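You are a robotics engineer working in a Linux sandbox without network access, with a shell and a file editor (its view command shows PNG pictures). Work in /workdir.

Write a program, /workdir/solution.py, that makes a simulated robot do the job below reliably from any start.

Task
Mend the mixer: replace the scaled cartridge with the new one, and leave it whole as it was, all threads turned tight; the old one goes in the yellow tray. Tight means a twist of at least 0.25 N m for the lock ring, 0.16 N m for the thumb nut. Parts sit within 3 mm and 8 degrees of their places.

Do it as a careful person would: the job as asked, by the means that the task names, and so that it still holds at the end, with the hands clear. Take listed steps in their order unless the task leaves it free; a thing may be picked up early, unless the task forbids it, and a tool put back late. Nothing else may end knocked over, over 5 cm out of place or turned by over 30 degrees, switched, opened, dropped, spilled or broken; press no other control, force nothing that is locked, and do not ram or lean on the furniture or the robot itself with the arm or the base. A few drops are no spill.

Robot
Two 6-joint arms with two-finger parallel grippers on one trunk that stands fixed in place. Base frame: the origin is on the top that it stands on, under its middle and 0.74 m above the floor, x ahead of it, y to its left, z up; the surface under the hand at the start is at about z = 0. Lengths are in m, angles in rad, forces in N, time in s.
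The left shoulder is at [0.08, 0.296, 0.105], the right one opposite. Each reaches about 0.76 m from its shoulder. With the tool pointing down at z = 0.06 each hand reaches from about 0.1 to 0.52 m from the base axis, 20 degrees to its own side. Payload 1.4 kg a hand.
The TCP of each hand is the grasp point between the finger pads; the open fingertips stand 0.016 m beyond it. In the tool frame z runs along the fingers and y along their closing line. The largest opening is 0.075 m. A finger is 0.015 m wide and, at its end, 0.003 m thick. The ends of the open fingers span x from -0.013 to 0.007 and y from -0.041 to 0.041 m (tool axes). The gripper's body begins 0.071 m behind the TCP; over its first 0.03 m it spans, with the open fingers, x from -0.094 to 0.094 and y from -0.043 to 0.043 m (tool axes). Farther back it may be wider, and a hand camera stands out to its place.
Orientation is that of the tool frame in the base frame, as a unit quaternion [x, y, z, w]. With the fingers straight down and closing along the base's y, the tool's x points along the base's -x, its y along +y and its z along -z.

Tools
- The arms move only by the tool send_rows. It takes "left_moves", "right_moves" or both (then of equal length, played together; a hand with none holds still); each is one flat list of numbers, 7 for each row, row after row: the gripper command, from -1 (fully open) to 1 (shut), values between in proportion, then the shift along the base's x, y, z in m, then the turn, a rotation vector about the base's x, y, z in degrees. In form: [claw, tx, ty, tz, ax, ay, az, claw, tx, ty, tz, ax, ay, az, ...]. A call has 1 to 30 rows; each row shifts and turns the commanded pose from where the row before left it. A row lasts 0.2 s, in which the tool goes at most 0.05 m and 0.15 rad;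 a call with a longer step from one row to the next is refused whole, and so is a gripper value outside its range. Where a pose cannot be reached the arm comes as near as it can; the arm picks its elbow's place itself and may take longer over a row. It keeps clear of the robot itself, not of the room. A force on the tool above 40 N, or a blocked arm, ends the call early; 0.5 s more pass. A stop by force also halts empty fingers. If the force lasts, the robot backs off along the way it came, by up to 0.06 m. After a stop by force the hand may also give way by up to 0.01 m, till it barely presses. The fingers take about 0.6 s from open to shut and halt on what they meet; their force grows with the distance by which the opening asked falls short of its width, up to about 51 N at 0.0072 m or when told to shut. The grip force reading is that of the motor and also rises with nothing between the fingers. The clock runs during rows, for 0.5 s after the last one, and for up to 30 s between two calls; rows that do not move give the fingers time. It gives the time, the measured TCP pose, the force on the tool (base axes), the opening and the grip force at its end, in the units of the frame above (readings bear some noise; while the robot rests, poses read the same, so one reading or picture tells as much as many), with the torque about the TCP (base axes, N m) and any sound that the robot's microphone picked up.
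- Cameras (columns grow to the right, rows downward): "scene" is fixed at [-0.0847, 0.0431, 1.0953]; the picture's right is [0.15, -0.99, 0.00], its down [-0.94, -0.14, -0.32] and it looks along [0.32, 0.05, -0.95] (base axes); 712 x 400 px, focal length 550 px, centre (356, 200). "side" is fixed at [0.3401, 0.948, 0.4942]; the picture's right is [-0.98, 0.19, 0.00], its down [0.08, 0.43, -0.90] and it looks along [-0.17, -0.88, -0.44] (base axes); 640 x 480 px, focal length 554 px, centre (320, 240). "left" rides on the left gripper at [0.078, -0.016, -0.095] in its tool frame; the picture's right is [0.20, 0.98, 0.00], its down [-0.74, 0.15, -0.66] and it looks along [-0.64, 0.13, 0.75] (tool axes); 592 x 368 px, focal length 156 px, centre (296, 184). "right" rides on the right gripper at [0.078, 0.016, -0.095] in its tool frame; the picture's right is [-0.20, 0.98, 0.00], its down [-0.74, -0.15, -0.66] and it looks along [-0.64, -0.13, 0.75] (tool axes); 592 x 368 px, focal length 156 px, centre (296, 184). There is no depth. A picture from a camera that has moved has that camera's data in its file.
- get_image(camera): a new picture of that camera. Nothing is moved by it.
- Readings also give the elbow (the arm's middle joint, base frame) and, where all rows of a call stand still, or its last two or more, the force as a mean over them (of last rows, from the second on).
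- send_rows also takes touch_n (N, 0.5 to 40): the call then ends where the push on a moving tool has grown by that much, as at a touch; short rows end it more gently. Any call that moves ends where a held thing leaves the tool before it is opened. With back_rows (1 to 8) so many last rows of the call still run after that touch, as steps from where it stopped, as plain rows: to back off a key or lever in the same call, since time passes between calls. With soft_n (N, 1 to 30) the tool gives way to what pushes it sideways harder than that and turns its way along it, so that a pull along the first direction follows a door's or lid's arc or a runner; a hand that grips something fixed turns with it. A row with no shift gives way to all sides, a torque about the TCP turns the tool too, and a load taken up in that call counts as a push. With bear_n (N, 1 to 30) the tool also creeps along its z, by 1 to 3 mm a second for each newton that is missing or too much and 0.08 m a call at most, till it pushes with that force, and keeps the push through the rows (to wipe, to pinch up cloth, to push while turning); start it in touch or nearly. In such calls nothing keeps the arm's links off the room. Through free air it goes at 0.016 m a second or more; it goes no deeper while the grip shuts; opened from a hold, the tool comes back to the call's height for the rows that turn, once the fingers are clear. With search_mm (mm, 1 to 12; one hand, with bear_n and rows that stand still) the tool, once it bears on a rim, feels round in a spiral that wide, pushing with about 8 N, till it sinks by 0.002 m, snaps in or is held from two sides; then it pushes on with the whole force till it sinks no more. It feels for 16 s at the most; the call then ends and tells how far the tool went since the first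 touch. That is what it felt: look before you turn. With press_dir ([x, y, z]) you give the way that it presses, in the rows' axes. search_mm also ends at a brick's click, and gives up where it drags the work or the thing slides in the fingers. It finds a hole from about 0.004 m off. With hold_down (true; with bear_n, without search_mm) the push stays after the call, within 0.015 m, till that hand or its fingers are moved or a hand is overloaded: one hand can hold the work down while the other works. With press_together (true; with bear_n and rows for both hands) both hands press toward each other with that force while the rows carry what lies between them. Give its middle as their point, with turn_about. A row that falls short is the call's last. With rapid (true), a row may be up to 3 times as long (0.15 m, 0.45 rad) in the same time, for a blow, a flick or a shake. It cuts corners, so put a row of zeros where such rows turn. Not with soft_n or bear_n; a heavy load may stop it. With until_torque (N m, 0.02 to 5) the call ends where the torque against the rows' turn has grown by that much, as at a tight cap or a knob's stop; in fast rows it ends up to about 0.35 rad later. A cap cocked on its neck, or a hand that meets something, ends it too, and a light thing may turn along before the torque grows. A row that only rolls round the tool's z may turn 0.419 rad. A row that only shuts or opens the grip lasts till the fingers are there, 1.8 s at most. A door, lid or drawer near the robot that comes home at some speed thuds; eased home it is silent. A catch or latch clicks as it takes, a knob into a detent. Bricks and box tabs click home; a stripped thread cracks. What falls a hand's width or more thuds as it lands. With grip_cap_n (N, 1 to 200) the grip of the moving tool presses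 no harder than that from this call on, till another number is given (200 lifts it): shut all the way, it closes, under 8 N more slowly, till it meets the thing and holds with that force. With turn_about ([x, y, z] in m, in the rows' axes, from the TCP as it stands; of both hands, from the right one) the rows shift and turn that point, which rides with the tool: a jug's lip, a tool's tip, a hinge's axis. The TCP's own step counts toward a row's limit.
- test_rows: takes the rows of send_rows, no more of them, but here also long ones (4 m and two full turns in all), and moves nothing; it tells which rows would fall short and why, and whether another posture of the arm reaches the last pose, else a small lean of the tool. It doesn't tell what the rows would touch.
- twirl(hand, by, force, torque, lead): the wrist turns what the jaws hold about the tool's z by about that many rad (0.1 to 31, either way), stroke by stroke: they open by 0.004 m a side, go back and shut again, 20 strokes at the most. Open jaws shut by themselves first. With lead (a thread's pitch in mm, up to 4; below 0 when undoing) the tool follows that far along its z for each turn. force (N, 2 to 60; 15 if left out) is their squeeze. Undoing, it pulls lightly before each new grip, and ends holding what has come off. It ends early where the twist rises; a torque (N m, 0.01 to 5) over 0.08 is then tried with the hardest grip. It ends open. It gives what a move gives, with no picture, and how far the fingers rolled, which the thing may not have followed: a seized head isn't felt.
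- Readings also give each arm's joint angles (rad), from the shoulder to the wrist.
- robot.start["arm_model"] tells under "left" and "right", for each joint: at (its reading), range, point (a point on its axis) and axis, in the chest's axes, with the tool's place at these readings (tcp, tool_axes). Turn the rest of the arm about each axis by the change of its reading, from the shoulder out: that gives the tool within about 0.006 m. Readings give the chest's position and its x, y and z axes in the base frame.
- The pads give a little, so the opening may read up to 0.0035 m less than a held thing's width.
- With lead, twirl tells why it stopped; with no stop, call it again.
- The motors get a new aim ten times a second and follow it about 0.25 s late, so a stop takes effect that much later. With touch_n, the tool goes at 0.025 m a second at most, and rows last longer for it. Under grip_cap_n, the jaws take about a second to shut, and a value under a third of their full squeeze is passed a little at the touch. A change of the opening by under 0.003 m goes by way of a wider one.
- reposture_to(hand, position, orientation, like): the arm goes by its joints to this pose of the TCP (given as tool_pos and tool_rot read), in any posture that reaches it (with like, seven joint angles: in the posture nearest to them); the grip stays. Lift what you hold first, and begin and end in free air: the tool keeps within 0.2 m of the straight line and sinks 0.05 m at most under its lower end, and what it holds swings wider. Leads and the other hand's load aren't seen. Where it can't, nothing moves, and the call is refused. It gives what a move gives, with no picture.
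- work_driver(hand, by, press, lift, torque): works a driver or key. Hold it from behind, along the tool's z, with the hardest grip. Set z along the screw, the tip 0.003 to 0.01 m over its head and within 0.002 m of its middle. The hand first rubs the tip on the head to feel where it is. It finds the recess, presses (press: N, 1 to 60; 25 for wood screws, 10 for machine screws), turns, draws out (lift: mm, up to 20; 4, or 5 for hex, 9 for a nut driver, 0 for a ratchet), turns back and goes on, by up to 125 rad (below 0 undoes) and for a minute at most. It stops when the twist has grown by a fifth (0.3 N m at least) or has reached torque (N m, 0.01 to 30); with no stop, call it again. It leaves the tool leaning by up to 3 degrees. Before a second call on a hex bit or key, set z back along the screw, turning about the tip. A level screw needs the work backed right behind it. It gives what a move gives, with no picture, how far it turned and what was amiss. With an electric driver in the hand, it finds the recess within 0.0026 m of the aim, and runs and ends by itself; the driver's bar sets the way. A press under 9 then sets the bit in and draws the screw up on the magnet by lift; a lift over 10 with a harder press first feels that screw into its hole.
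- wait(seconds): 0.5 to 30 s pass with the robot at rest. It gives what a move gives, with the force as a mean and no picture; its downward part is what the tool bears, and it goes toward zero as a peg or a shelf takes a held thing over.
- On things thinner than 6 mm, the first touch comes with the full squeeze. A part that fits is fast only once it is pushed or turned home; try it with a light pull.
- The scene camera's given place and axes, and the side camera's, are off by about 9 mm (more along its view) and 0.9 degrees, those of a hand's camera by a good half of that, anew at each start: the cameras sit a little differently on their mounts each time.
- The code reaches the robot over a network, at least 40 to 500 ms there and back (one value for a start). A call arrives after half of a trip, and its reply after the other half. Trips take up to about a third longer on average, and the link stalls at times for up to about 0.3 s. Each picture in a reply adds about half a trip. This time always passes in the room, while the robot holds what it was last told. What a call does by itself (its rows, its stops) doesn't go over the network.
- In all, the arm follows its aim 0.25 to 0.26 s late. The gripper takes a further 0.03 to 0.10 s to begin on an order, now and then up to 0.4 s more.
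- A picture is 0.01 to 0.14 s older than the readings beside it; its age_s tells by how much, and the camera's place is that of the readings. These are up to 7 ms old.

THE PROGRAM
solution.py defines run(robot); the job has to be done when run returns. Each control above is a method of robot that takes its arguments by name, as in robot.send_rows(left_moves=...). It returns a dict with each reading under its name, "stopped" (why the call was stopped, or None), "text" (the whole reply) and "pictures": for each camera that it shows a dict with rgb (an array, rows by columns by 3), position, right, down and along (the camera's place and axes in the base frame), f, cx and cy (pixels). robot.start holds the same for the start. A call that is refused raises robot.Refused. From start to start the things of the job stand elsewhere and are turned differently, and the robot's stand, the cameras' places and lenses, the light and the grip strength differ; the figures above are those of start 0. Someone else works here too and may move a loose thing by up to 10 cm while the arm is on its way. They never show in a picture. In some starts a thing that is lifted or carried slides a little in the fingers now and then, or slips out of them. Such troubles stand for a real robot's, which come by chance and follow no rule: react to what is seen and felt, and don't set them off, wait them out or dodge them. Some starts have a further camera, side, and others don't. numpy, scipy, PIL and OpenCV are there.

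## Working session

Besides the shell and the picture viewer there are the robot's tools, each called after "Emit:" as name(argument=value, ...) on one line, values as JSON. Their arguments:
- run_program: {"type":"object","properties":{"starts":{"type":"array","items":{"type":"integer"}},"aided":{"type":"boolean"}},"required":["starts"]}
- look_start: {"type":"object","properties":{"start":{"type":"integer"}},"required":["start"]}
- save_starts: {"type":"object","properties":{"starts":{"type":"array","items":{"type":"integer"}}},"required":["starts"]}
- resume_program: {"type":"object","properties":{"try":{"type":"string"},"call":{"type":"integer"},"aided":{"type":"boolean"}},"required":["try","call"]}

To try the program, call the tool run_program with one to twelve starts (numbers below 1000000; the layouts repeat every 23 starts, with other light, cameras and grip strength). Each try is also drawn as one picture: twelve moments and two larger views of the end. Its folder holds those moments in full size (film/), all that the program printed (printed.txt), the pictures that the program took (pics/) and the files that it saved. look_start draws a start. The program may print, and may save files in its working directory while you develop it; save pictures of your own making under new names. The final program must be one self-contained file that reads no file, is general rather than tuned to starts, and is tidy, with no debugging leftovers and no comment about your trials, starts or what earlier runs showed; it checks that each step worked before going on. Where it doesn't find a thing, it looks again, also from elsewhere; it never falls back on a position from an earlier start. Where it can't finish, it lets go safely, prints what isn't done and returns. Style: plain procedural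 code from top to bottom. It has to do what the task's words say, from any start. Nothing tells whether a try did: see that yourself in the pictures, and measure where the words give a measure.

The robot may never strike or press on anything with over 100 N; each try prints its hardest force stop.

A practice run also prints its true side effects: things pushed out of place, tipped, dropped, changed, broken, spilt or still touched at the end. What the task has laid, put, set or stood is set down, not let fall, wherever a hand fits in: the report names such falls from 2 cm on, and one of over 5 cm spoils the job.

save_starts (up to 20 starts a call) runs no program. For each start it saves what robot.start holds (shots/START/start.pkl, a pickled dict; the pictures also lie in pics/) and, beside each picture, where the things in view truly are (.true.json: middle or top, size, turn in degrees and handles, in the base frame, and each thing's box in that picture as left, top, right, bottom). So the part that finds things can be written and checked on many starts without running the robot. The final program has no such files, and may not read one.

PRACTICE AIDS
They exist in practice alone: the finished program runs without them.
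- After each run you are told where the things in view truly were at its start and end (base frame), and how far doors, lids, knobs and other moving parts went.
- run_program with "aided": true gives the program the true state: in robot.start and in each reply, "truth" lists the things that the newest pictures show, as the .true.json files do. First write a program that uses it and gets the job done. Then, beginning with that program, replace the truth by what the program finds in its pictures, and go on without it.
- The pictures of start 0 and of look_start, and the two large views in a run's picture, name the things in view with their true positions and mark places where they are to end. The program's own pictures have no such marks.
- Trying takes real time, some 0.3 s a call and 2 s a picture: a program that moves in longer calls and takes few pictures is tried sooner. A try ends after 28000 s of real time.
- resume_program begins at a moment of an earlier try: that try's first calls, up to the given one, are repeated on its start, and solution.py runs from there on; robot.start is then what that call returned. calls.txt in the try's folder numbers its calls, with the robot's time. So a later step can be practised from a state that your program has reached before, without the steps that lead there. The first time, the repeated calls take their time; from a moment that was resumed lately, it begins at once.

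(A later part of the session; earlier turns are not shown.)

```bash
cd /workdir; cat src/3_find.py
```

```text
# ---------------------------------------------------------------- finding the mixer

def station(azimuth, radius=TRAVEL_RADIUS):
    """A pose to look at the table from, clear of everything on it."""
    azimuth = np.clip(azimuth, deg(-58), deg(110))
    return around_arm(radius, azimuth, TRAVEL_HEIGHT), tool_axes(azimuth)


def calibrate_camera():
    """Find how the camera sits on the hand from the outlines of the fingers."""
    shots = []
    for width in (.03, FULL_OPENING):
        grip(width)
        shots.append((take_picture(), opening()))
    roots = [box((-.06, .01), (-.07, .07), (-.07, -.047))]
    fit = fit_outline(lambda x: [(view_from(picture, np.zeros(3), np.eye(3), roots, x), fingers(width), "dark")
                                 for picture, width in shots],
                      np.zeros(6), np.diag([.004] * 3 + [.005] * 3) ** 2, (14, 10, 6, 3, 2, 1.5))
    if fit.share > .5:
        now.mount = fit.x
    return fit.share > .5


def locate(picture=None, reaches=(6, 3, 2, 1.5), share=.4):
    """Improve the estimate of the arm's errors and the mixer's place from the outline of its plate."""
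    picture, own = picture or take_picture(), in_hand()

    def scene(x):
        pose = hand(estimate=x)
        return [(view_from(picture, *pose, placed(own, *pose) + on_plate(x)), placed([PLATE], *mixer(x)), "white")]

    covariance = np.diag(ESTIMATE_SPREAD ** 2)
    covariance[:LASTING, :LASTING] = now.covariance[:LASTING, :LASTING]
    fit = fit_outline(scene, np.r_[now.estimate[:LASTING], np.zeros(6)], covariance, reaches)
    good = fit.count > 40 and fit.share > share
    if good:
        now.estimate, now.covariance = fit.x, fit.covariance
    return good


def spot_mixer():
    """Look for the white plate in one picture."""
    view, yaws = look(), deg(np.arange(-40, 41, 5))
    white = colour_map(view, "white", GRID + UP * PLATE_TOP)
    scores = [likeness(white, white, placed([PLATE], np.zeros(3), spin(yaw))) - (distances(now.foot) > .45)
              for yaw in yaws]
    for score, place, which in peaks(scores, 3):
        now.estimate[8:LASTING] = *place[:2], yaws[which]
        if score > .45 and locate(view, (20, 14, 8, 4, 2, 1.5), .7):
            return True
    return False


def find_mixer():
    for azimuth, radius in ((-28, .2), (-5, .26), (-50, .26), (-15, .17), (25, .22)):
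        travel(*station(deg(azimuth), radius))
        if spot_mixer():
            break
    else:
        raise Stuck("the mixer is not to be seen")
    azimuth, seen = azimuth_of(mixer()[0]), 0
    for outward, sideways, roll, lean in ((-.02, 0, 0, 13), (-.04, -.06, 40, 18), (.02, 0, 0, 24),
                                          (-.07, .12, -40, 18), (-.05, 0, 50, 18), (0, 0, -45, 16)):
        travel(mixer()[0] + spin(azimuth) @ [outward, sideways, .2], tool_axes(azimuth + deg(roll), deg(lean)))
        seen += locate(reaches=(10, 6, 3, 2, 1.5))
    if seen < 3:
        raise Stuck("the mixer's plate is not seen well enough")


def bearing(sightings, marks):
    """The turn about its axis at which a part's blue marks fit the pictures, and how they stand out.

    sightings: (view, the part's position)."""
    yaws = deg(np.arange(-180, 180))
    points = marks @ np.swapaxes(turn(UP * yaws[:, None]), 1, 2)
    score = np.zeros(len(yaws))
    for view, position in sightings:
        pixels = project(view, points + position)
        blue = np.maximum(sample(view.rgb, pixels) @ [0, -1.3, 1], 0).mean(1)
        shown = sample(cover(view, view.hidden, 1), pixels).max(1) == 0
        score += shown * np.maximum(blue - np.maximum(np.roll(blue, 16), np.roll(blue, -16)), 0)
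    score = gaussian_filter1d(score, 3, mode="wrap")
    return yaws[score.argmax()], score.max()


# ---------------------------------------------------------------- finding things on the table

def floor_of(part):
    """The height of what a part rests on: the table, or the mixer's plate if it has fallen there."""
    return PLATE_TOP * (part.place[0][2] > .015)


def known_things(but=None, floor=0):
    """The shapes of all that is known to stand on a floor, except for one part."""
    shapes = TRUNK + [piece + now.foot * [1, side, 1] for piece in ARM_BASE for side in (1, -1)] + on_plate()
    shapes += [] if floor else placed([PLATE[::9]], *mixer())
    shapes += placed(TRAY, *now.tray) if now.tray else []
    return sum((placed(part.form.solid, *part.place) for part in PARTS if part.place and part is not but), shapes)


def beyond_table(view):
    """Mask of what a picture shows past the table's edges."""
    table = coloured(view.rgb, "table") & (view.rgb[..., 1] > .4) & (cover(view, view.hidden, 2) == 0)
    table = cv2.morphologyEx(np.uint8(table), cv2.MORPH_OPEN, disc(2))
    rim = max(cv2.findContours(table, cv2.RETR_EXTERNAL, cv2.CHAIN_APPROX_SIMPLE)[0], key=cv2.contourArea)
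    within = cv2.fillConvexPoly(np.zeros_like(table), cv2.convexHull(rim), 1)
    return (cv2.erode(within, disc(2)) | cover(view, MID_TABLE)) == 0


def bare_plate(view):
    """Mask of the plate where nothing lies on it. Every part is warmer or much bluer in tint."""
    plate = placed([PLATE], *mixer())
    shown = view.rgb[cover(view, plate) > cover(view, view.hidden + on_plate())]
    red, blue, _ = hues(view.rgb / (np.median(shown, 0) if len(shown) else 1))
    return (cover(view, plate, 3) > 0) & (red - blue < .07) & (blue < .2)


def look_at(part, own=None):
    view = look(on_plate(), own)
    return repainted(view, bare_plate(view)) if floor_of(part) else view


def barred_cells(view, points, known, ignored):
    """Where no part is to be sought: on large or half-seen things, out of reach, and where a search has failed."""
    unknown = sample(cover(view, known, 2) | ignored, project(view, points)) == 0
    strange = cv2.morphologyEx(np.uint8(unknown & (colour_map(view, "any", points) > .25)), cv2.MORPH_OPEN, disc(2))
    blobs = cv2.connectedComponents(strange)[1]
    barred = np.isin(blobs, blobs[cv2.erode(strange, disc(20)) > 0]) | (distances(now.foot) > .62)
    return np.any([barred] + [distances(spot) < .03 for spot in now.decoys], 0)


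def search(part, forms, view, floor):
    """Look for a part in one picture, best near its last known place. Gives the best fit, or None."""
    ignored, known = bare_plate(view) if floor else beyond_table(view), known_things(part, floor)
    view, body = repainted(view, ignored), part.forms[0].solid[:1]
    points = GRID + UP * (floor + .8 * top(body))
    barred, view = barred_cells(view, points, known, ignored), blinkered(view, known)
    if floor:
        barred |= relief(placed([PLATE], *mixer())) < 0
    own = cv2.morphologyEx(np.float32((colour_map(view, part.mark, points) > .6) & ~barred), cv2.MORPH_CLOSE, disc(8))
    doubt = distances(part.place[0]) / 4 if part.place else np.zeros(own.shape)
    scores = likeness(own, colour_map(view, "any", points), body) - doubt
    fits = [recognise(part, forms, [view], place + UP * floor) for score, place, _ in peaks([scores], 3) if score > .1]
    fits = [fit for fit in fits if fit.score > .65]
    return max(fits, key=lambda fit: fit.score - doubt[cells(fit.x[:3])], default=None)


def track(fit, view):
    """Improve x, y, z, turn and apparent size of an upright part from its outline. None if that is not there."""
    def scene(x):
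        position, axes = resting(fit.form, x[:3], x[3])
        return [(view, placed(shape, position, axes * (1 + x[4])), colour) for shape, colour in fit.form.faces]

    if not fit.form.faces:
        return fit
    drift = np.diag([.001, .001, .0004, .005 * fit.form.oblong, .003]) ** 2
    better = fit_outline(scene, fit.x, fit.covariance + drift, (6, 4, 2.5, 1.5))
    better.form = fit.form
    return better if better.share > .2 and better.count > 7 else None


def adopt(part, fit):
    part.form, part.place = fit.form, resting(fit.form, fit.x[:3], fit.x[3])


def plate_views(*sides):
    """Poses that show the plate on the left (1) or right (-1) of the mixer's body, clear of the body."""
    base, axes = mixer()
    return [(base + axes @ [x, side * y, TRAVEL_HEIGHT], axes @ tool_axes(-side * deg(yaw)))
            for side in sides for x, y, yaw in ((-.03, .05, 0), (0, .08, 10), (.03, 0, 45))]


def find(part, forms):
    """Look for a part from where it should be in view, then around the mixer, then from all around."""
    first = azimuth_of(part.place[0]) if part.place else deg(-55)
    around = sorted(deg([-55, -20, 20, 60, 100]), key=lambda azimuth: abs(azimuth - first))
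    poses = [station(first, .25), station(first + .4, .17), station(first - .4, .17)] + plate_views(1, -1)
    for pose in poses + [station(azimuth, radius) for azimuth, radius in product(around, (.15, .28))]:
        travel(*pose)
        view = look()
        fit = search(part, forms, view, 0) or search(part, forms, view, PLATE_TOP)
        if fit:
            return adopt(part, fit)
    now.decoys = []
    raise Mishap(f"the {part.name} is not to be seen")


def close_views(part, forms):
    """Up to three poses of the hand over a part, which see it from different sides."""
    position, axes = part.place
    if floor_of(part):
        return plate_views(1 if position[1] > mixer()[0][1] else -1)
    yaw, lean, _ = choose_grip(part)
    middle, lean = position + axes @ part.form.grip, np.clip(lean, LEAN, deg(29))
    yaw = azimuth_of(middle) + np.clip(wrap(heading(axes) + yaw - azimuth_of(middle)), -deg(45), deg(45))
    turns = [tool_axes(yaw + side, lean) for side in deg([0, -60, 60])]
    heights, point = surroundings(part, .012), at_height(middle, max(top(form.solid) for form in forms) + .022)
    while point[2] < TRAVEL_HEIGHT - .02 and not all(clear(point, r, opening(), heights) for r in turns):
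        point[2] += .02
    turns = [r for r in turns if clear(point, r, opening(), heights) and reachable(point, r)]
    return [(point, r) for r in turns or [tool_axes(azimuth_of(middle), max(lean, deg(21)))]]


def inspect(part, forms):
    """Find a part and look at it closely. Gives the fit of the best of these forms, or None if it has gone."""
    grip(max(form.gap for form in forms))
    find(part, forms)
    near = at_height(middle_of(placed(part.form.solid, *part.place)), floor_of(part))
    views, part.unsure = [], False
    now.decoys.append(near)
    for pose in close_views(part, forms):
        (swivel if views else travel)(*pose)
        views.append(look_at(part))
    fit = recognise(part, forms, [blinkered(view, known_things(part, near[2])) for view in views], near)
    if fit.score < .6:
        return None
    now.decoys.pop()
    for view in views:
        fit = track(fit, view) or fit
    if fit.form is NEW.forms[0]:
        sightings = [(blinkered(view, placed(NECK + SPINDLE, fit.x[:3], np.eye(3))), (track(fit, view) or fit).x[:3])
                     for view in views]
        fit.x[3], blueness = bearing(sightings, box((-.0194, -.0184), (-.0008, .0008), (.035, .035)))
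        fit.covariance[3, 3], part.unsure = deg(5) ** 2, blueness < .08
    adopt(part, fit)
    return fit


def see_tray():
    """Look for the tray in one picture, and note its place if it is there."""
    yellow, yaws = colour_map(look(on_plate()), "yellow", GRID + middle_of(TRAY)), deg(np.arange(0, 180, 10))
    scores = [likeness(yellow, yellow, placed(TRAY, np.zeros(3), spin(yaw))) - (distances(now.foot) > .72)
              for yaw in yaws]
    score, place, which = next(peaks(scores, 1))
    if score > .45:
        now.tray = place, spin(yaws[which])
    return score > .45


def find_tray():
    for azimuth in deg([-55, -35, -15, 15, 50]):
        travel(*station(azimuth))
        if see_tray():
            return
    raise Stuck("the yellow tray is not to be seen")


def free_spot(footprint, area):
    """A place in an area with room around some points (their x pointing away from the arm)."""
    for azimuth, least in zip(deg([82, 96, 62, 82]), (.028, .028, .028, -1)):
        travel(*station(azimuth))
        free = cv2.medianBlur(np.uint8(colour_map(look(), "table", GRID) > .6), 5)
        room = cv2.distanceTransform(free * (relief(known_things()) < 0), cv2.DIST_L2, 5) * CELL
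        spots, scores = [around_arm(radius, angle, 0) for radius, angle in area], []
        for spot in spots:
            space = np.minimum(room[cells(footprint @ spin(azimuth_of(spot)).T + spot)], .04)
            scores.append((4 * space.min() + space.mean()) / 5 - .04 * apart(spot, np.mean(spots, 0)))
        if max(scores) > least:
            return spots[np.argmax(scores)]


# ---------------------------------------------------------------- choosing a grip

LEANS = [LEAN, deg(21), deg(29), deg(37)]
UNFIT = 10


def surroundings(part, margin):
    """The height of all that the hand must keep clear of when it goes for a part, grown or shrunk by a margin."""
    resize = cv2.dilate if margin > 0 else cv2.erode
    return resize(relief(known_things(part, floor_of(part))), disc(round(abs(margin) / CELL))) + margin


def clear(position, axes, gap, heights):
    edges = [piece[:8] + (piece[8:] - piece[:8]) * t for piece in fingers(gap) for t in np.linspace(0, 1, 6)]
    body = np.mgrid[-.1:.1:11j, -.06:.06:7j, -.15:-.085:3j].reshape(3, -1).T
    points = np.vstack(edges + [body]) @ axes.T + position
    return np.all(points[:, 2] > heights[cells(points)])


def lean_for_tray():
    point = now.tray[0] + OLD.forms[0].grip
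    return next((lean for lean in LEANS if all(reachable(at_height(point, z), tool_axes(azimuth_of(point), lean))
                                               for z in (point[2], .12))), LEANS[-1])


def awkwardness(part, yaw, lean):
    """How ill a grip, given relative to the part, suits what comes next. UNFIT means that it needs another."""
    if part.form.tilt:
        return 0
    if part is OLD:
        return 0 if lean >= now.tray_lean else UNFIT
    roll = abs(wrap(heading(mixer()[1]) + yaw - azimuth_of(mixer()[0]))) * part.form.keyed
    return roll ** 2 if lean == LEAN and roll < deg(62) else UNFIT


def choose_grip(part):
    """The heading and lean of the hand relative to a loose part, and the opening of its fingers.

    On the plate, the most cramped grips have to wait until the mixer is bare."""
    form, (position, axes) = part.form, part.place
    point, narrow, costs = position + axes @ form.grip, min(form.width + .013, form.gap), {}
    levels = (0, form.gap, .01), (3, narrow, .004), (14, narrow, 0), (30, narrow, -.006)
    for cramped, gap, margin in levels[:2] if floor_of(part) and now.fitted else levels:
        heights = surroundings(part, margin)
        for yaw, lean in product(deg([0, 180] if form.oblong else np.arange(-180, 180, 10)), LEANS + [0, -LEAN]):
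            r = axes @ tool_axes(yaw, lean)
            if clear(point, r, gap, heights):
                roll = wrap(heading(r) - azimuth_of(point))
                misses = sum(np.linalg.norm(turn_vector(r @ missed.T)) < deg(15) for missed in now.missed)
                costs.setdefault((yaw, lean, gap), roll ** 2 + 2 * abs(lean) + awkwardness(part, yaw, lean)
                                 + cramped + 2 * misses)
    for yaw, lean, gap in sorted(costs, key=costs.get):
        if reachable(point, axes @ tool_axes(yaw, lean)):
            return yaw, lean, gap
    raise Mishap(f"the {part.name} is out of reach")
```

```bash
cd /workdir; cat src/4_job.py | head -420
```

```text
# ---------------------------------------------------------------- holding parts

# Where parts are kept, and where they are gripped anew, as distances and azimuths from the arm's foot.
STORE = list(product(np.arange(.33, .455, .01), deg(np.arange(68, 101, 2))))
BENCH = list(product(np.arange(.25, .295, .01), deg(np.arange(76, 97, 2))))


def close_on(part, squeeze=FULL_GRIP, wider=.003):
    grip(0, squeeze)
    return -.003 < opening() - part.form.width < wider


def hold(part, position, axes):
    """Note that the fingers have a part that has this pose."""
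    p, r = hand()
    if not part.form.keyed:
        axes = spin(heading(r))
    now.held = SimpleNamespace(part=part, width=opening(), position=r.T @ (position - p) * [1, 0, 1],
                               axes=r.T @ axes, turn=wrap(heading(r) - heading(axes)))
    part.place, now.missed, now.decoys = None, [], []


def holding(position, axes):
    """The pose of the hand that gives the held part this pose."""
    r = axes @ now.held.axes.T
    return position - r @ now.held.position, r


def held_pose():
    p, r = hand()
    return p + r @ now.held.position, r @ now.held.axes


def let_go(gap):
    now.held = None
    relax()
    grip(gap)
    rise()


def set_down(position, axes, move=travel):
    """Lower the held part until it stands, and leave it there."""
    part, (p, r) = now.held.part, holding(position, axes)
    move(p + UP * .014, r)
    if not press_down(p, r):
        raise Stuck(f"there is nothing to set the {part.name} on")
    position, axes = held_pose()
    part.place = position, axes if part.form.keyed else np.eye(3)
    let_go(part.form.gap)


def park(area=STORE, yaw=0):
    """Set the held part on a free spot, turned as nearly as can be by `yaw` from the line to the arm."""
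    form = now.held.part.form
    yaw = (np.clip(wrap(yaw + now.held.turn), -deg(100), deg(100)) if form.keyed else 0) - now.held.turn
    spot = free_spot(np.vstack(form.solid) @ spin(yaw).T, area)
    set_down(*resting(form, spot, azimuth_of(spot) + yaw))


def feel_table(fit, position, axes):
    """Touch the table beside a part. That tells its height, which pictures confuse with its distance."""
    if press_down(position, axes):
        relax()
        p, r = hand()
        height = (np.vstack(fingers(opening())) @ r.T + p)[:, 2].min() - .0015
        gain = fit.covariance[2] / (fit.covariance[2, 2] + .0004 ** 2)
        fit.x, fit.covariance = fit.x + gain * (height - fit.x[2]), fit.covariance - np.outer(gain, fit.covariance[2])


def take(part, fit):
    """Bring the open fingers around a part, watching it, and lift it. Gives the grip, or None."""
    form, (yaw, lean, gap) = part.form, choose_grip(part)

    def pose(height=0):
        position, axes = resting(form, fit.x[:3], fit.x[3])
        return position + axes @ form.grip + UP * height, axes @ tool_axes(yaw, lean)

    if gap < opening() - .004:
        grip(gap)
    swivel(*pose(top(form.solid) + .015 - form.grip[2]))
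    fit = track(fit, look_at(part)) or fit
    go(*pose(.003), .008)
    if top(form.solid) < .06:
        feel_table(fit, *pose())
    nudge(*pose(), 3)
    between_fingers = track(fit, look_at(part, fingers(opening())))
    adopt(part, between_fingers or fit)
    part.unsure |= not between_fingers
    if not close_on(part):
        now.missed.append(pose()[1])
        now.decoys += [pose()[0]] * (len(now.missed) % 3 == 0)
        return let_go(gap)
    hold(part, *part.place)
    rise()
    return yaw, lean


def fetch(part):
    """Take an upright part from the table. If it is ill seen or gripped there, it goes by way of the bench."""
    for attempt in range(5):
        fit = inspect(part, part.forms[:1])
        chosen = fit and take(part, fit)
        if chosen and awkwardness(part, *chosen) < UNFIT and (attempt > 2 or not part.unsure):
            return
        if chosen:
            park(BENCH if chosen[1] < deg(30) else STORE, -azimuth_of(mixer()[0]) * (part is NEW))
    raise Mishap(f"the {part.name} cannot be picked up")


# ---------------------------------------------------------------- standing up what has fallen over

ACROSS = deg(-72)                    # from the line to the arm: the heading at which the wrist can swing farthest
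SWING = deg([-38, 52])               # the leans between which the hand keeps off the table


def tumble(part):
    """Set the held part down and turn it upright, by a quarter turn with each new grip."""
    form = part.form
    spot = free_spot(np.outer(np.linspace(-.08, .13, 12), spin(ACROSS)[:, 0]), BENCH)
    yaw = azimuth_of(spot) + ACROSS
    first, last = (tool_axes(yaw, lean) for lean in (SWING if abs(now.held.turn) < 1 else SWING[::-1]))
    axes = spin(yaw - now.held.turn)
    p, r = holding(at_height(spot - axes @ form.grip, 0), axes)
    travel(p + UP * .014, r)
    press_down(p, r)
    now.held, part.place = None, held_pose()
    lift = UP * np.linalg.norm(np.vstack(form.solid) - form.grip, axis=1).max()
    for _ in range(round(form.tilt / deg(90))):
        relax()
        pivot = hand()[0] - hand()[1] @ PAD
        grip(form.width + .009)
        go(pivot + first @ PAD + UP * .005, first)
        nudge(pivot + first @ PAD, first, 2)
        if not close_on(part):
            break
        go(pivot + first @ PAD + lift, first, .01)
        go(pivot + last @ PAD + lift, last)
        press_down(pivot + last @ PAD, last)
    let_go(form.gap)


def lay_flat(part):
    """Set down the handle, held on its edge, so far over that it settles on its underside."""
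    spot = free_spot(lathe((.03, 0), (.07, 0)), STORE)
    set_down(spot + UP * .008, spin(azimuth_of(spot)) @ turn([0, -deg(55), 0]) @ spin(deg(90) * part.form.edge))


def stand_up(part):
    """Find a part that may have fallen over or onto the plate, and leave it upright on the table."""
    for _ in range(6):
        fit = inspect(part, part.forms)
        if fit and not part.form.tilt and not floor_of(part):
            return
        if not fit or not take(part, fit):
            continue
        if part.form.tilt:
            (lay_flat if part.form.edge else tumble)(part)
        else:
            park()
    raise Mishap(f"the {part.name} cannot be stood up")


# ---------------------------------------------------------------- working on the mixer

def centre(pose, tries=3):
    """Bring the hand to the pose that pose() gives, correcting by looks at the plate."""
    for _ in range(tries):
        locate()
        if apart(hand()[0], pose()[0]) < .0007 and abs(hand()[0][2] - pose()[0][2]) < .0015:
            return
        nudge(*pose())


def in_mixer(height, yaw=0):
    base, axes = mixer()
    return base + UP * height, axes @ spin(yaw)


def rest_height(part):
    """The height of a part in the mixer before it is screwed down."""
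    return part.seat + (part.thread.length if part.thread else 0)


def handle_turn():
    found, blueness = bearing([(look(), in_mixer(HANDLE.seat - .003)[0])], (DOTS[0] + DOTS[0].mean(0)) / 2)
    return wrap(found - heading(mixer()[1])) if blueness > .04 else 0


def grip_in_place(part, lean=LEAN, loose=False):
    """Grip a part on the mixer; a loose one may sit higher or askew. False if it is not there."""
    def seat():
        position, axes = in_mixer(rest_height(part), yaw)
        return position, axes @ turn([0, -DROOP * (part is HANDLE), 0])

    def pose(height):
        position, axes = seat()
        return position + axes @ part.form.grip + UP * height, axes @ tool_axes(roll, lean)

    yaw, roll = 0, 0 if part is HANDLE else azimuth_of(mixer()[0]) - heading(mixer()[1])
    grip(FULL_OPENING if loose else part.form.gap)
    travel(*pose(.03))
    locate()
    if part is HANDLE:
        yaw = np.clip(handle_turn(), -1, 1)
        go(*pose(.03))
    go(*pose(0), .008)
    centre(lambda: pose(0), 2)
    if close_on(part, wider=.02 if loose else .003):
        hold(part, *seat())
    return bool(now.held)


def lift_off():
    p, r = hand()
    go(p + UP * .02, r, .004)
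    rise()


def comes_off():
    """Pull lightly at what the fingers have; if it stays, ease back."""
    (p, r), width = hand(), opening()
    go(p + UP * .011, r, .006)
    if hand()[0][2] > p[2] + .005 and opening() > width - .003:
        return True
    if opening() > width - .003:
        go(p, r, .006)
    return False


def regrip(part, height, yaw, squeeze):
    """Open, turn the wrist back and grip a threaded part anew. Gives the point to turn about."""
    def point():
        return in_mixer(height)[0] + part.form.grip

    for _ in range(2):
        follow([part.form.gap] + arc(point(), heading(hand()[1]), yaw))
        centre(lambda: (point(), tool_axes(yaw)), 1)
        if close_on(part, squeeze):
            return point()
    part.place = mixer()
    now.fitted.remove(part)
    raise Mishap(f"the {part.name} is not on its thread")


def unscrew(part):
    thread, middle = part.thread, azimuth_of(mixer()[0])
    first, last = middle - thread.swing, middle + thread.swing
    grip(part.form.gap)
    travel(in_mixer(part.seat + .02)[0] + part.form.grip, tool_axes(middle))
    locate()
    go(in_mixer(part.seat)[0] + part.form.grip, tool_axes(middle), .008)
    for turned in np.arange(0, 2 * thread.angle, 2 * thread.swing):
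        height = part.seat + thread.length * min(turned / thread.angle, 1)
        follow(arc(regrip(part, height, first, FULL_GRIP), first, last))
        lift = in_mixer(height)[0] - hand()[0]
        if turned > thread.angle / 2 and comes_off():
            return hold(part, hand()[0] + lift, np.eye(3))
    raise Stuck(f"the {part.name} does not come off")


def take_off(part, lean=LEAN):
    if part.thread:
        unscrew(part)
    elif not grip_in_place(part, lean):
        raise Mishap(f"the {part.name} is not between the fingers")
    now.fitted.remove(part)
    lift_off()


def finds_slot():
    """Turn the cartridge to and fro under a light push until its lug drops into the slot or is felt in it."""
    position, axes = held_pose()
    for yaw in deg([4, -4, 8, -8, 13, -13, 20, -20]):
        p, r = holding(position - UP * .007, spin(yaw) @ axes)
        go(p, r)
        if held_pose()[0][2] < position[2] - .002:
            return press_down(p, r, p[2] - .012)
        if abs(twist()) > .42:
            return go(*holding(position, axes))
    return False


def takes_thread(part):
    """Give the held part its first turn, and try it with a light pull."""
    held, now.held = now.held, None
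    first = heading(hand()[1])
    follow(arc(hand()[0] - UP * .002, first, first - 2 * part.thread.swing))
    relax()
    loose = comes_off()
    now.held = held
    check_hold()
    return not loose


def is_seated(part):
    """Whether the held part, which has come to a stop, is in its place; it is helped over the last bit."""
    def excess():
        return held_pose()[0][2] - rest_height(part)

    if part is NEW and .002 < excess() < .014 and not finds_slot():
        return False
    if excess() < .008:
        press_down(*hand(), hand()[0][2] - .015, .014 if part is DOME else .009)
    relax()
    if part.thread:
        return excess() < .008 and takes_thread(part)
    return excess() < .0045


def lower_into_place(part):
    """Lower the held part onto its seat, trying a little to each side if it stops short."""
    yaw = 0 if part.form.keyed else azimuth_of(mixer()[0]) - heading(mixer()[1])
    yaw += part.thread.swing if part.thread else 0

    def pose(height):
        position, axes = holding(*in_mixer(height, yaw))
        return position + spin(heading(axes)) @ [*shift, 0], axes

    shift, above = (0, 0), TRAVEL_HEIGHT - part.form.grip[2]
    travel(*pose(above))
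    centre(lambda: pose(above - .012), 2)
    for shift in .0016 * np.array([(0, 0), (-1, 0), (1, 0), (0, -1), (0, 0), (0, 1), (-2, 0), (2, 0)]):
        go(*pose(part.entry), .006)
        centre(lambda: pose(part.entry))
        press_down(*pose(part.seat), pose(part.seat - .012)[0][2])
        if is_seated(part):
            return
        p, r = hand()
        go(at_height(p, max(p[2], pose(part.entry)[0][2]) + .006), r, .005)
    raise Mishap(f"the {part.name} does not go into its place")


def screw_down(part):
    """Turn a part down with a light grip that slips when it is snug, then tighten it with a hard one."""
    thread, middle = part.thread, azimuth_of(mixer()[0])
    first, last = middle + thread.swing, middle - thread.swing
    yaw, turned, idle = last, 2 * thread.swing, []
    while len(idle) < 6 or twist() < np.median(idle) + thread.snug:
        if turned > 1.6 * thread.angle:
            raise Stuck(f"the {part.name} does not come tight")
        if yaw < last + .01:
            yaw = first
            point = regrip(part, part.seat + thread.length * max(1 - turned / thread.angle, 0), yaw, thread.clutch)
        step = min(yaw - last, deg(40))
        follow(arc(point - UP * .001, yaw, yaw - step))
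        yaw, turned = yaw - step, turned + step
        idle.append(twist())
    for share in (1, .9, .8):
        relax()
        point = regrip(part, part.seat, middle + deg(25), FULL_GRIP)
        for yaw in np.arange(middle + deg(23), last, -deg(2)):
            follow(through([(point, tool_axes(yaw))]))
            if twist() > np.median(idle) + share * thread.tight:
                return
    raise Stuck(f"the {part.name} does not come tight")


def snap_home():
    """Press on the dome's top if it has not yet snapped on."""
    point, axes = in_mixer(DOME.seat + top(DOME_SHAPE))[0], tool_axes(azimuth_of(mixer()[0]))
    if "snap" not in now.heard:
        grip(.028)
        travel(point + UP * .012, axes)
        press_down(point, axes, point[2] - .006, .016)
        relax()
        if "snap" not in now.heard and hand()[0][2] > point[2] + .003:
            raise Mishap("the cover dome does not snap on")


# ---------------------------------------------------------------- the job

def remove(part):
    if part in now.fitted:
        take_off(part)
    else:
        fetch(part)
    park()


def discard(part):
    """Take the old cartridge out and stand it in the tray."""
    find_tray()
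    now.tray_lean = lean_for_tray()
    if part in now.fitted:
        take_off(part, now.tray_lean)
    else:
        fetch(part)
    for _ in range(4):
        before = now.tray[0]
        axes = spin(azimuth_of(before) - now.held.turn)
        travel(*holding(before + UP * .04, axes))
        if not see_tray():
            find_tray()
        elif apart(now.tray[0], before) < .03:
            return set_down((before + now.tray[0]) / 2 + UP * .004, axes, go)
    raise Mishap("the yellow tray is not where it was seen")


def put_on(part):
    fetch(part)
    now.heard = ""
    lower_into_place(part)
    now.held = None
    if part is DOME:
        let_go(part.form.gap)
        snap_home()
    now.fitted.append(part)
    if part.thread:
        screw_down(part)
    let_go(part.form.gap)


def straighten(part):
    """Turn the handle back over the spout if tightening the nut has dragged it along."""
    for _ in range(3):
        travel(in_mixer(TRAVEL_HEIGHT)[0] + mixer()[1] @ at_height(part.form.grip, 0), tool_axes(heading(mixer()[1])))
        locate()
        if abs(handle_turn()) < deg(4.5):
```

View /workdir/runs/052_start3062/film.png

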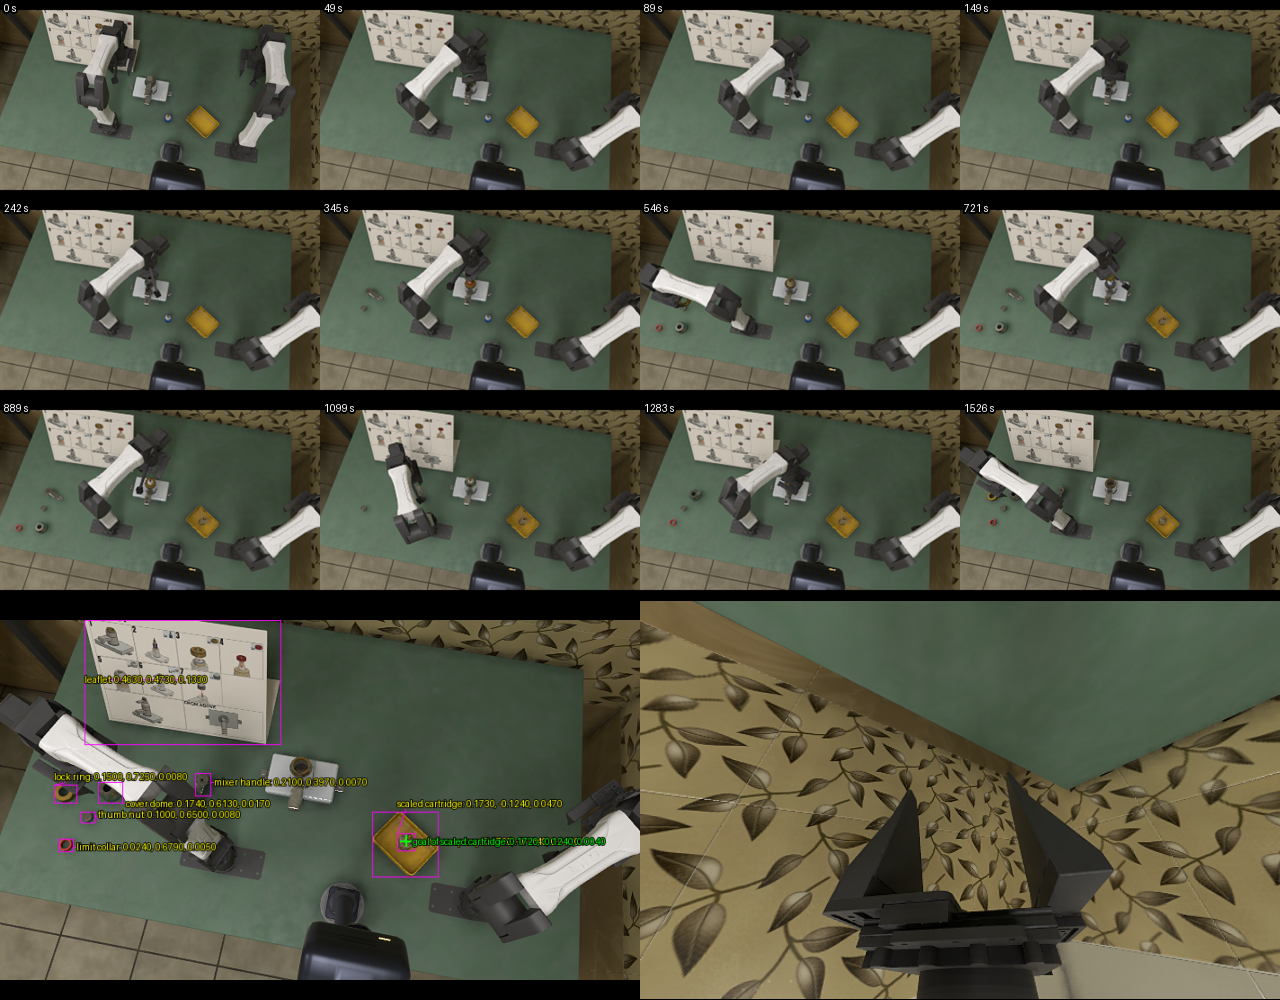

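```bash
cd /workdir; sed -n 420,520p src/4_job.py; cat tools/L.py; grep -n "ARM_BASE\|^HANDLE\|def form\|def lying\|def forms\|^TRUNK\|DROOP" src/2_see.py
```

```text
        if abs(handle_turn()) < deg(4.5):
            return
        if grip_in_place(part):
            go(*holding(held_pose()[0], spin(heading(mixer()[1]) - heading(held_pose()[1])) @ held_pose()[1]))
        let_go(part.form.gap)
    raise Stuck("the handle does not stay over the spout")


def recover(part):
    """After a mishap, leave the part upright on the table, unless it is still in its place."""
    if not now.held:
        at_mixer = apart(hand()[0], mixer()[0]) < .06
        let_go(FULL_OPENING)
        if part in now.fitted:
            return
        if at_mixer and not part.form.tilt and not floor_of(part):
            part.place = at_height(hand()[0], 0), np.eye(3)
            if not grip_in_place(part, loose=True):
                let_go(FULL_OPENING)
    if now.held:
        lift_off()
        park()
    stand_up(part)


def persist(step, part):
    """Do a step, and again after mishaps. False if they do not end."""
    for _ in range(5):
        try:
            if part.astray:
                recover(part)
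            part.astray = False
            step(part)
            return True
        except Mishap as mishap:
            print(f"Mishap: {mishap}.")
            part.astray = True
    return False


def plan():
    """The steps that strip the mixer, gather up stray parts while there is most room around it, and rebuild it."""
    loose = now.fitted[::-1] + [part for part in PARTS if part.astray]
    return ([(discard if part is OLD else remove, part) for part in loose]
            + [(put_on, part) for part in PARTS if part is not OLD] + [(straighten, HANDLE)])


def get_ready(robot):
    vars(now).update(robot=robot, estimate=ESTIMATE_START.copy(), covariance=np.diag(ESTIMATE_SPREAD ** 2),
                     mount=np.zeros(6), claw=-1., squeeze=FULL_GRIP, held=None, heard="", tray=None, tray_lean=LEAN,
                     missed=[], decoys=[], fitted=[OLD, RING, COLLAR, DOME, HANDLE, NUT])
    for part in PARTS:
        part.form, part.place, part.unsure, part.astray = part.forms[0], None, False, False
    read_model(robot.start)
    note_reading(robot.start)
    now.aim = now.q


def look_around():
    p, r = hand()
    go(at_height(p, .2), tool_axes(heading(r), deg(20)), .012)
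    relax()
    reposture("right", [.2, -.44, .22], tool_axes(deg(-45), deg(20)))
    for azimuth in deg([70, 90, 50]):
        travel(*station(azimuth))
        if calibrate_camera():
            break
    find_mixer()
    find_tray()
    find(NEW, NEW.forms[:1])


def withdraw():
    """Put down whatever is still held, and move the open hand clear."""
    with suppress(Stuck, now.robot.Refused):
        if now.held:
            park()
    with suppress(Stuck, now.robot.Refused):
        if now.held:
            now.held = None
            press_down(*hand())
        let_go(FULL_OPENING)
        travel(*station(deg(70)))


def run(robot):
    get_ready(robot)
    steps, put_off = plan(), []
    try:
        look_around()
        while steps:
            step, part = steps[0]
            if persist(step, part):
                steps.pop(0)
                continue
            if part in now.fitted + put_off:
                raise Stuck(f"too many mishaps with the {part.name}")
            if now.held:
                park()
            put_off.append(part)
            steps = steps[1:] + steps[:1] if part is OLD else plan()
"""exec(open('tools/L.py').read()); L=load('024_start6'); pic=at(L,n) restores state before call n"""
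import glob,pickle,copy,sys,os
for _f in sorted(glob.glob('/workdir/src/*.py')):exec(open(_f).read())
np.set_printoptions(precision=4,suppress=True,linewidth=200)
def load(name):
    d=pickle.load(open(f'/workdir/runs/{name}/log.pkl','rb'));d['name']=name
    d['by']={c['n']:c for c in d['log']};return d
def truth(L,n):
    T={t['name']:t for t in L['start'].get('truth',[])}
    for c in L['log'][:n]:
        for t in c.get('truth',[]):T[t['name']]=t
    return T
def raw(c):return cv2.imdecode(np.frombuffer(c['picture']['rgb'],np.uint8),1)
def picture_of(c):
    p=c['picture'];return SimpleNamespace(rgb=balanced(raw(c)),f=p['f'],centre=np.array([p['cx'],p['cy']])-.5)
def at(L,n,after=False):
    global take_picture
    c=L['by'][n]
    st,parts=copy.deepcopy((L['by'][n+1]['before'] if n+1 in L['by'] else L['end']) if after else c['before'])
    by={p.name:p for p in PARTS}
    if isinstance(parts,dict):
        for name,(k,place) in parts.items():by[name].form,by[name].place=by[name].forms[k],place
        st['fitted']=[by[n_] for n_ in st['fitted']]
        st['held']=st['held'] and SimpleNamespace(**dict(st['held'],part=by[st['held']['part']]))
    else:
        for p in parts:by[p.name].place=p.place;by[p.name].form=by[p.name].forms[0]
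        st['fitted']=[by[p.name] for p in st['fitted']]
        if st.get('held'):st['held'].part=by[st['held'].part.name]
        st['tray']=None;st['tray_lean']=LEAN
    vars(now).clear();now.missed=[];now.decoys=[];vars(now).update(st)
    rd=[d for d in L['log'][:n-(not after)] if 'left_tool_pos' in d]
    now.reading=rd[-1] if rd else L['start']
    if 'picture' in c:
        pic=picture_of(c);take_picture=lambda:pic;return pic
def pics(L,*words):return [c['n'] for c in L['log'] if 'picture' in c and all(w in c['stack'] for w in words)]
def draw(c,shapes=(),view=None,zoom=2,crop=None,text=''):
    im=cv2.resize(raw(c)[...,::-1],None,fx=zoom,fy=zoom,interpolation=cv2.INTER_CUBIC)
    for k,sh in enumerate(shapes):
        for piece in sh:
            px=(project(view,in_front(view,piece))+.5)*zoom-.5
            if len(px):cv2.polylines(im,[cv2.convexHull(np.round(px*16).astype(np.int32))],True,[(0,0,255),(255,0,255),(0,255,255),(255,255,0)][k%4],1,cv2.LINE_AA,4)
    if crop:x,y,w,h=[int(v*zoom) for v in crop];x=max(0,x);y=max(0,y);im=im[y:y+h,x:x+w]
    im=im.copy();cv2.putText(im,f"{c['n']} {text}",(4,16),0,.5,(255,255,255),1);return im
def mont(ims,cols,path):
    h=max(i.shape[0] for i in ims);w=max(i.shape[1] for i in ims);rows=-(-len(ims)//cols);o=np.zeros((rows*h,cols*w,3),np.uint8)
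    for k,i in enumerate(ims):o[k//cols*h:k//cols*h+i.shape[0],k%cols*w:k%cols*w+i.shape[1]]=i
    cv2.imwrite(path,o)
def calls(L,a,b):
    for c in L['log'][a-1:b]:
        at(L,c['n'],True);T={t['name']:(t.get('centre'),t.get('yaw'),t.get('tilt')) for t in c.get('truth',[])}
        print(c['n'],'/'.join(c['stack'][2:-1])[-50:],c['call'][:4],len(c['kw'].get('left_moves',[]))//7,(hand()[0]*1000).round(1),'w',c.get('left_gripper_width'),c.get('left_gripper_force'),'F',c.get('left_ft_force'),c.get('left_ft_torque'),c.get('stopped') or '',[l for l in c['text'].split('\n') if 'heard' in l],*[T.get(k) for k in WATCH])
WATCH=[]
def mcalls(L,a,b,name):
    """hand/held relative to the mixer axis (world axes), mm"""
    m=np.round([t for t in L['start']['truth'] if t['name']=='cover dome'][0]['centre'],2)*[1,1,0]
    for c in L['log'][a-1:b]:
        at(L,c['n'],True);t=truth(L,c['n'])[name];p=held_pose()[0] if now.held else hand()[0]
        print(c['n'],'/'.join(c['stack'][3:-1])[-34:].ljust(34),'est',((p-mixer()[0])*1000).round(1),'true',((t['centre']-m)*1000).round(),t['yaw'],t['tilt'],'aim-q',((now.aim-now.q)*1000).round().astype(int),'F',c.get('left_ft_force'),c.get('left_ft_torque',[0,0,''])[2],[l for l in c['text'].split('\n') if 'heard' in l] or '')
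45:TRUNK = [lathe((.065, 0), (.065, .03), (.05, .13), count=12), lathe((.04, 0), (.04, 1), count=12)]
46:ARM_BASE = [box((-.05, .05), (-.114, .114), (0, .02)), lathe((.08, 0), (.08, .15), count=12)]
63:HANDLE_SHAPE = [lathe((.016, 0), (.016, .02)), box((-.08, 0), (-.011, .011), (.013, .02))]
67:DROOP = deg(4)                       # of the handle without its nut
70:def form(solid, grip, width, gap, tilt=0, hole=(), faces=(), sign=None, slope=0, keyed=False, edge=0):
105:HANDLE = describe("handle", .126, .162, "chrome", [
```

```bash
cd /workdir; sed -n 1,175p src/2_see.py; tail -30 runs/052_start3062/calls.txt | cut -c1-200
```

```text
# ---------------------------------------------------------------- shapes
# A shape is a list of convex pieces, each given by points on it.

def lathe(*profile, count=40):
    a = np.arange(count) * 2 * np.pi / count
    return np.vstack([np.c_[r * np.cos(a), r * np.sin(a), np.full(count, z)] for r, z in profile])


def box(xs, ys, zs, rounding=0):
    corners = np.array([[x, y, z] for x in np.add(xs, [rounding, -rounding])
                        for y in np.add(ys, [rounding, -rounding]) for z in np.add(zs, [rounding, -rounding])])
    if not rounding:
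        return corners
    ball = lathe(*[(np.cos(e), np.sin(e)) for e in np.linspace(-np.pi / 2, np.pi / 2, 13)], count=16)
    return (corners[:, None] + rounding * ball).reshape(-1, 3)


def placed(shape, position, axes):
    return [piece @ axes.T + position for piece in shape]


def top(shape):
    return np.vstack(shape)[:, 2].max()


def middle_of(shape):
    return (np.vstack(shape).min(0) + np.vstack(shape).max(0)) / 2


def fingers(width):
    """Both fingers in the hand's frame."""
    levels = [box((-.0048, .0071), (-.0001, .0027), (-.001, -.001)),
              box((-.0274, .0068), (.0006, .0075), (-.027, -.027)),
              box((-.0545, .007), (.0027, .0197), (-.057, -.057))]
    return [(np.vstack(levels[k:k + 2]) + [0, width / 2, 0]) * [1, side, 1] for side in (1, -1) for k in (0, 1)]


PAD = np.array([0, 0, .004])         # the fingertips, from the middle of a grip
PALM = box((-.058, .04), (-.094, .094), (-.13, -.078))
CAMERA_PLACE = np.array([.078, -.016, -.1091])
CAMERA_AXES = turn(deg([-34.335, -27.945, 74.696]))
MID_TABLE = [box((0, .7), (-.25, .72), (0, 0))]
TRUNK = [lathe((.065, 0), (.065, .03), (.05, .13), count=12), lathe((.04, 0), (.04, 1), count=12)]
ARM_BASE = [box((-.05, .05), (-.114, .114), (0, .02)), lathe((.08, 0), (.08, .15), count=12)]

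# The mixer, from the foot of its axis, with the spout along -x.
PLATE_TOP = .0228
PLATE = box((-.0498, .0552), (-.085, .085), (.0008, PLATE_TOP), .0074)
ON_PLATE = [lathe((.030, .018), (.028, .093), (.022, .104)), box((-.1, 0), (-.014, .014), (.05, .082)),
            box((-.013, .013), (-.108, -.088), (0, .004)), box((-.013, .013), (.088, .108), (0, .004))]

# Its parts, each from the foot of its own axis.
BARREL = lathe((.0173, 0), (.0173, .035))
LUG = box((-.02, -.016), (-.002, .002), (.028, .035))
NECK = [lathe((.0129, .035), (.0129, .0403)), lathe((.0097, .04), (.0097, .0563))]
SPINDLE = [box((-.0044, .0044), (-.0044, .0044), (.0563, .0678)), lathe((.0026, .06), (.0026, .0843), count=16)]
CARTRIDGE = [BARREL, LUG] + NECK + SPINDLE
RING_SHAPE, RING_HOLE = [lathe((.0239, 0), (.0239, .0146), (.0226, .016))], [lathe((.0125, .015))]
COLLAR_SHAPE, COLLAR_HOLE = [lathe((.0147, 0), (.0147, .009))], [lathe((.007, .0045))]
DOME_SHAPE, DOME_HOLE = [lathe((.0265, 0), (.0265, .0185), (.0195, .033))], [lathe((.0105, .033))]
HANDLE_SHAPE = [lathe((.016, 0), (.016, .02)), box((-.08, 0), (-.011, .011), (.013, .02))]
DOTS = [lathe((.0029, .02), count=16) + [-.0682, side, 0] for side in (-.004, .004)]
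NUT_SHAPE = [lathe((.0122, 0), (.0122, .0137), (.0107, .016))]
TRAY = [box((-.065, .065), (-.05, .05), (.007, .025))]
DROOP = deg(4)                       # of the handle without its nut


def form(solid, grip, width, gap, tilt=0, hole=(), faces=(), sign=None, slope=0, keyed=False, edge=0):
    """One way for a part to rest, tipped over by `tilt` degrees about its y axis, or onto an edge (1 or -1).

    grip: where the fingertips go; width: what they then read; gap: how far they open for it;
    faces: outlines that pictures show well, with their colours; sign: a spot that tells this form
    from a like one, with the mix of the channels in which it stands out."""
    axes = turn(deg(tilt) * np.array([edge, not edge, 0]))
    lift = -UP * (np.vstack(solid) @ axes.T)[:, 2].min()
    oblong = tilt % 180 > 0 or solid is HANDLE_SHAPE
    return SimpleNamespace(solid=placed(solid, lift, axes), hole=placed(hole, lift, axes), faces=faces, sign=sign,
                           grip=axes @ grip + lift - PAD * bool(tilt), width=width, gap=gap, tilt=deg(tilt),
                           slope=deg(slope), edge=edge, oblong=oblong, keyed=keyed or oblong)


def describe(name, seat, entry, colour, forms, mark=None, thread=None):
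    """seat: the part's height in the mixer; entry: the height at which it must be well centred;
    colour: what all of it passes for; mark: the colour to look out for."""
    return SimpleNamespace(name=name, seat=seat, entry=entry, colour=colour, forms=forms, mark=mark or colour,
                           thread=thread)


OLD, NEW = (describe(name, .070, .110, "any", [
    form(CARTRIDGE, (0, 0, .046), .0187, .04, faces=[(CARTRIDGE, "any"), (SPINDLE, "yellow")], keyed=True),
    form([BARREL] + NECK + SPINDLE, (0, 0, .022), .035, .06, 90)], mark)
    for name, mark in (("old cartridge", "tan"), ("new cartridge", "blue")))
RING = describe("lock ring", .093, .119, "tan", [
    form(RING_SHAPE, (0, 0, .006), .047, .07, 0, RING_HOLE, [(RING_SHAPE, "yellow")]),
    *(form(RING_SHAPE, (0, 0, .008), .047, .07, tilt, RING_HOLE) for tilt in (90, 180))], "yellow",
    thread=SimpleNamespace(angle=deg(1080), length=.005, swing=deg(80), clutch=22, snug=.14, tight=.48))
COLLAR = describe("limit collar", .112, .131, "any", [
    form(COLLAR_SHAPE, (0, 0, .003), .0285, .05, 0, COLLAR_HOLE, [(COLLAR_SHAPE, "reddish")]),
    form(COLLAR_SHAPE, (0, 0, .0045), .0285, .05, 90, COLLAR_HOLE)], "red")
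DOME = describe("cover dome", .092, .116, "chrome", [
    form(DOME_SHAPE, (0, 0, .006), .0525, .075, 0, DOME_HOLE, [([lathe((.0193, .033))], "chrome")]),
    *(form(DOME_SHAPE, (0, 0, .013), .0525, .075, tilt, DOME_HOLE) for tilt in (90, 116, 180))])
HANDLE = describe("handle", .126, .162, "chrome", [
    form(HANDLE_SHAPE, (-.028, 0, .009), .0215, .045, slope=11, sign=(DOTS[0].mean(0), [0, -1.3, 1]),
         faces=[([lathe((.0162, .0197)), box((-.0787, 0), (-.0104, .0104), (.017, .019))], "chrome"),
                (DOTS[:1], "blue"), (DOTS[1:], "red")]),
    form(HANDLE_SHAPE, (-.032, 0, .015), .0215, .045, 180),
    *(form(HANDLE_SHAPE, (0, .009 * edge, .01), .0195, .04, 90, slope=4, edge=edge) for edge in (1, -1))])
NUT = describe("thumb nut", .146, .162, "chrome", [
    form(NUT_SHAPE, (0, 0, .006), .024, .045, faces=[([lathe((.0122, .0137), (.0107, .016))], "chrome")]),
    form(NUT_SHAPE, (0, 0, .008), .024, .045, 90),
    form(NUT_SHAPE, (0, 0, .008), .024, .045, 180, sign=(UP * .016, [-.5, 0, 0]))],
    thread=SimpleNamespace(angle=deg(1400), length=.004, swing=deg(55), clutch=28, snug=.1, tight=.35))
PARTS = [OLD, NEW, RING, COLLAR, DOME, HANDLE, NUT]


def mixer(estimate=None):
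    x, y, yaw = (now.estimate if estimate is None else estimate)[8:LASTING]
    return np.array([x, y, 0]), spin(yaw)


def on_plate(estimate=None):
    fitted = [piece + UP * part.seat for part in now.fitted for piece in part.form.solid]
    return placed(ON_PLATE + fitted, *mixer(estimate))


def in_hand():
    """All that rides on the hand, in its frame."""
    held = placed(now.held.part.form.solid, now.held.position, now.held.axes) if now.held else []
    return fingers(opening()) + [PALM] + held


# ---------------------------------------------------------------- colours
# Pictures are divided by the table's colour, which takes out exposure and colour cast.

def hues(rgb):
    r, g, b = np.moveaxis(np.log(np.maximum(rgb, 0) + .1), -1, 0)
    return r - g, b - g, rgb[..., 1]


def balanced(rgb):
    rgb = np.asarray(rgb, np.float32)
    small = cv2.blur(rgb, (5, 5))[::4, ::4].reshape(-1, 3)
    greenness = small[:, 1] / (small[:, 0] + 15)
    table = np.median(small[greenness >= np.percentile(greenness, 85)], axis=0)
    table = np.median(small[coloured(small / table, "table")], axis=0)
    return rgb / table


def coloured(rgb, colour):
    red, blue, light = hues(rgb)
    if colour == "table":
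        return (np.abs(red) < .13) & (np.abs(blue) < .2)
    if colour == "any":
        return ~coloured(rgb, "table")
    if colour == "white":
        return (red > .1) & (red < .5) & (blue > .03) & (blue < .45) & (light > 1.15)
    if colour == "dark":
        return (red > .05) & (light < .85)
    if colour == "tan":
        return (red > .2) & (blue < .1)
    if colour == "chrome":
        return (red > .13) & (red < .7) & (blue > -.35)
    if colour == "reddish":
        return red > .13
    if colour == "red":
        return (red > .65) & (red + blue > .35)
    if colour == "blue":
        return (blue > .4) & (blue - red > .4)
    return (blue < -.4) & (red > .1) & (red + blue < .35)


def edge_strength(slope, colour):
738 1483.2 s send_rows
739 1484.7 s send_rows
740 1486.7 s send_rows
741 1487.8 s reposture_to
742 1488.3 s get_image
743 1490.8 s send_rows
744 1492.0 s reposture_to
745 1492.3 s get_image
746 1495.0 s reposture_to
747 1496.5 s send_rows
748 1497.9 s send_rows
749 1500.0 s send_rows
750 1501.0 s reposture_to
751 1501.4 s get_image
752 1503.9 s send_rows
753 1504.9 s reposture_to
754 1505.4 s get_image
755 1508.1 s reposture_to
756 1509.5 s send_rows
757 1511.0 s send_rows
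758 1513.0 s send_rows
759 1514.1 s reposture_to
760 1514.4 s get_image
761 1517.0 s send_rows
762 1518.1 s reposture_to
763 1518.5 s get_image
764 1521.0 s reposture_to
765 1522.5 s send_rows
766 1524.6 s send_rows
767 1525.8 s reposture_to
```

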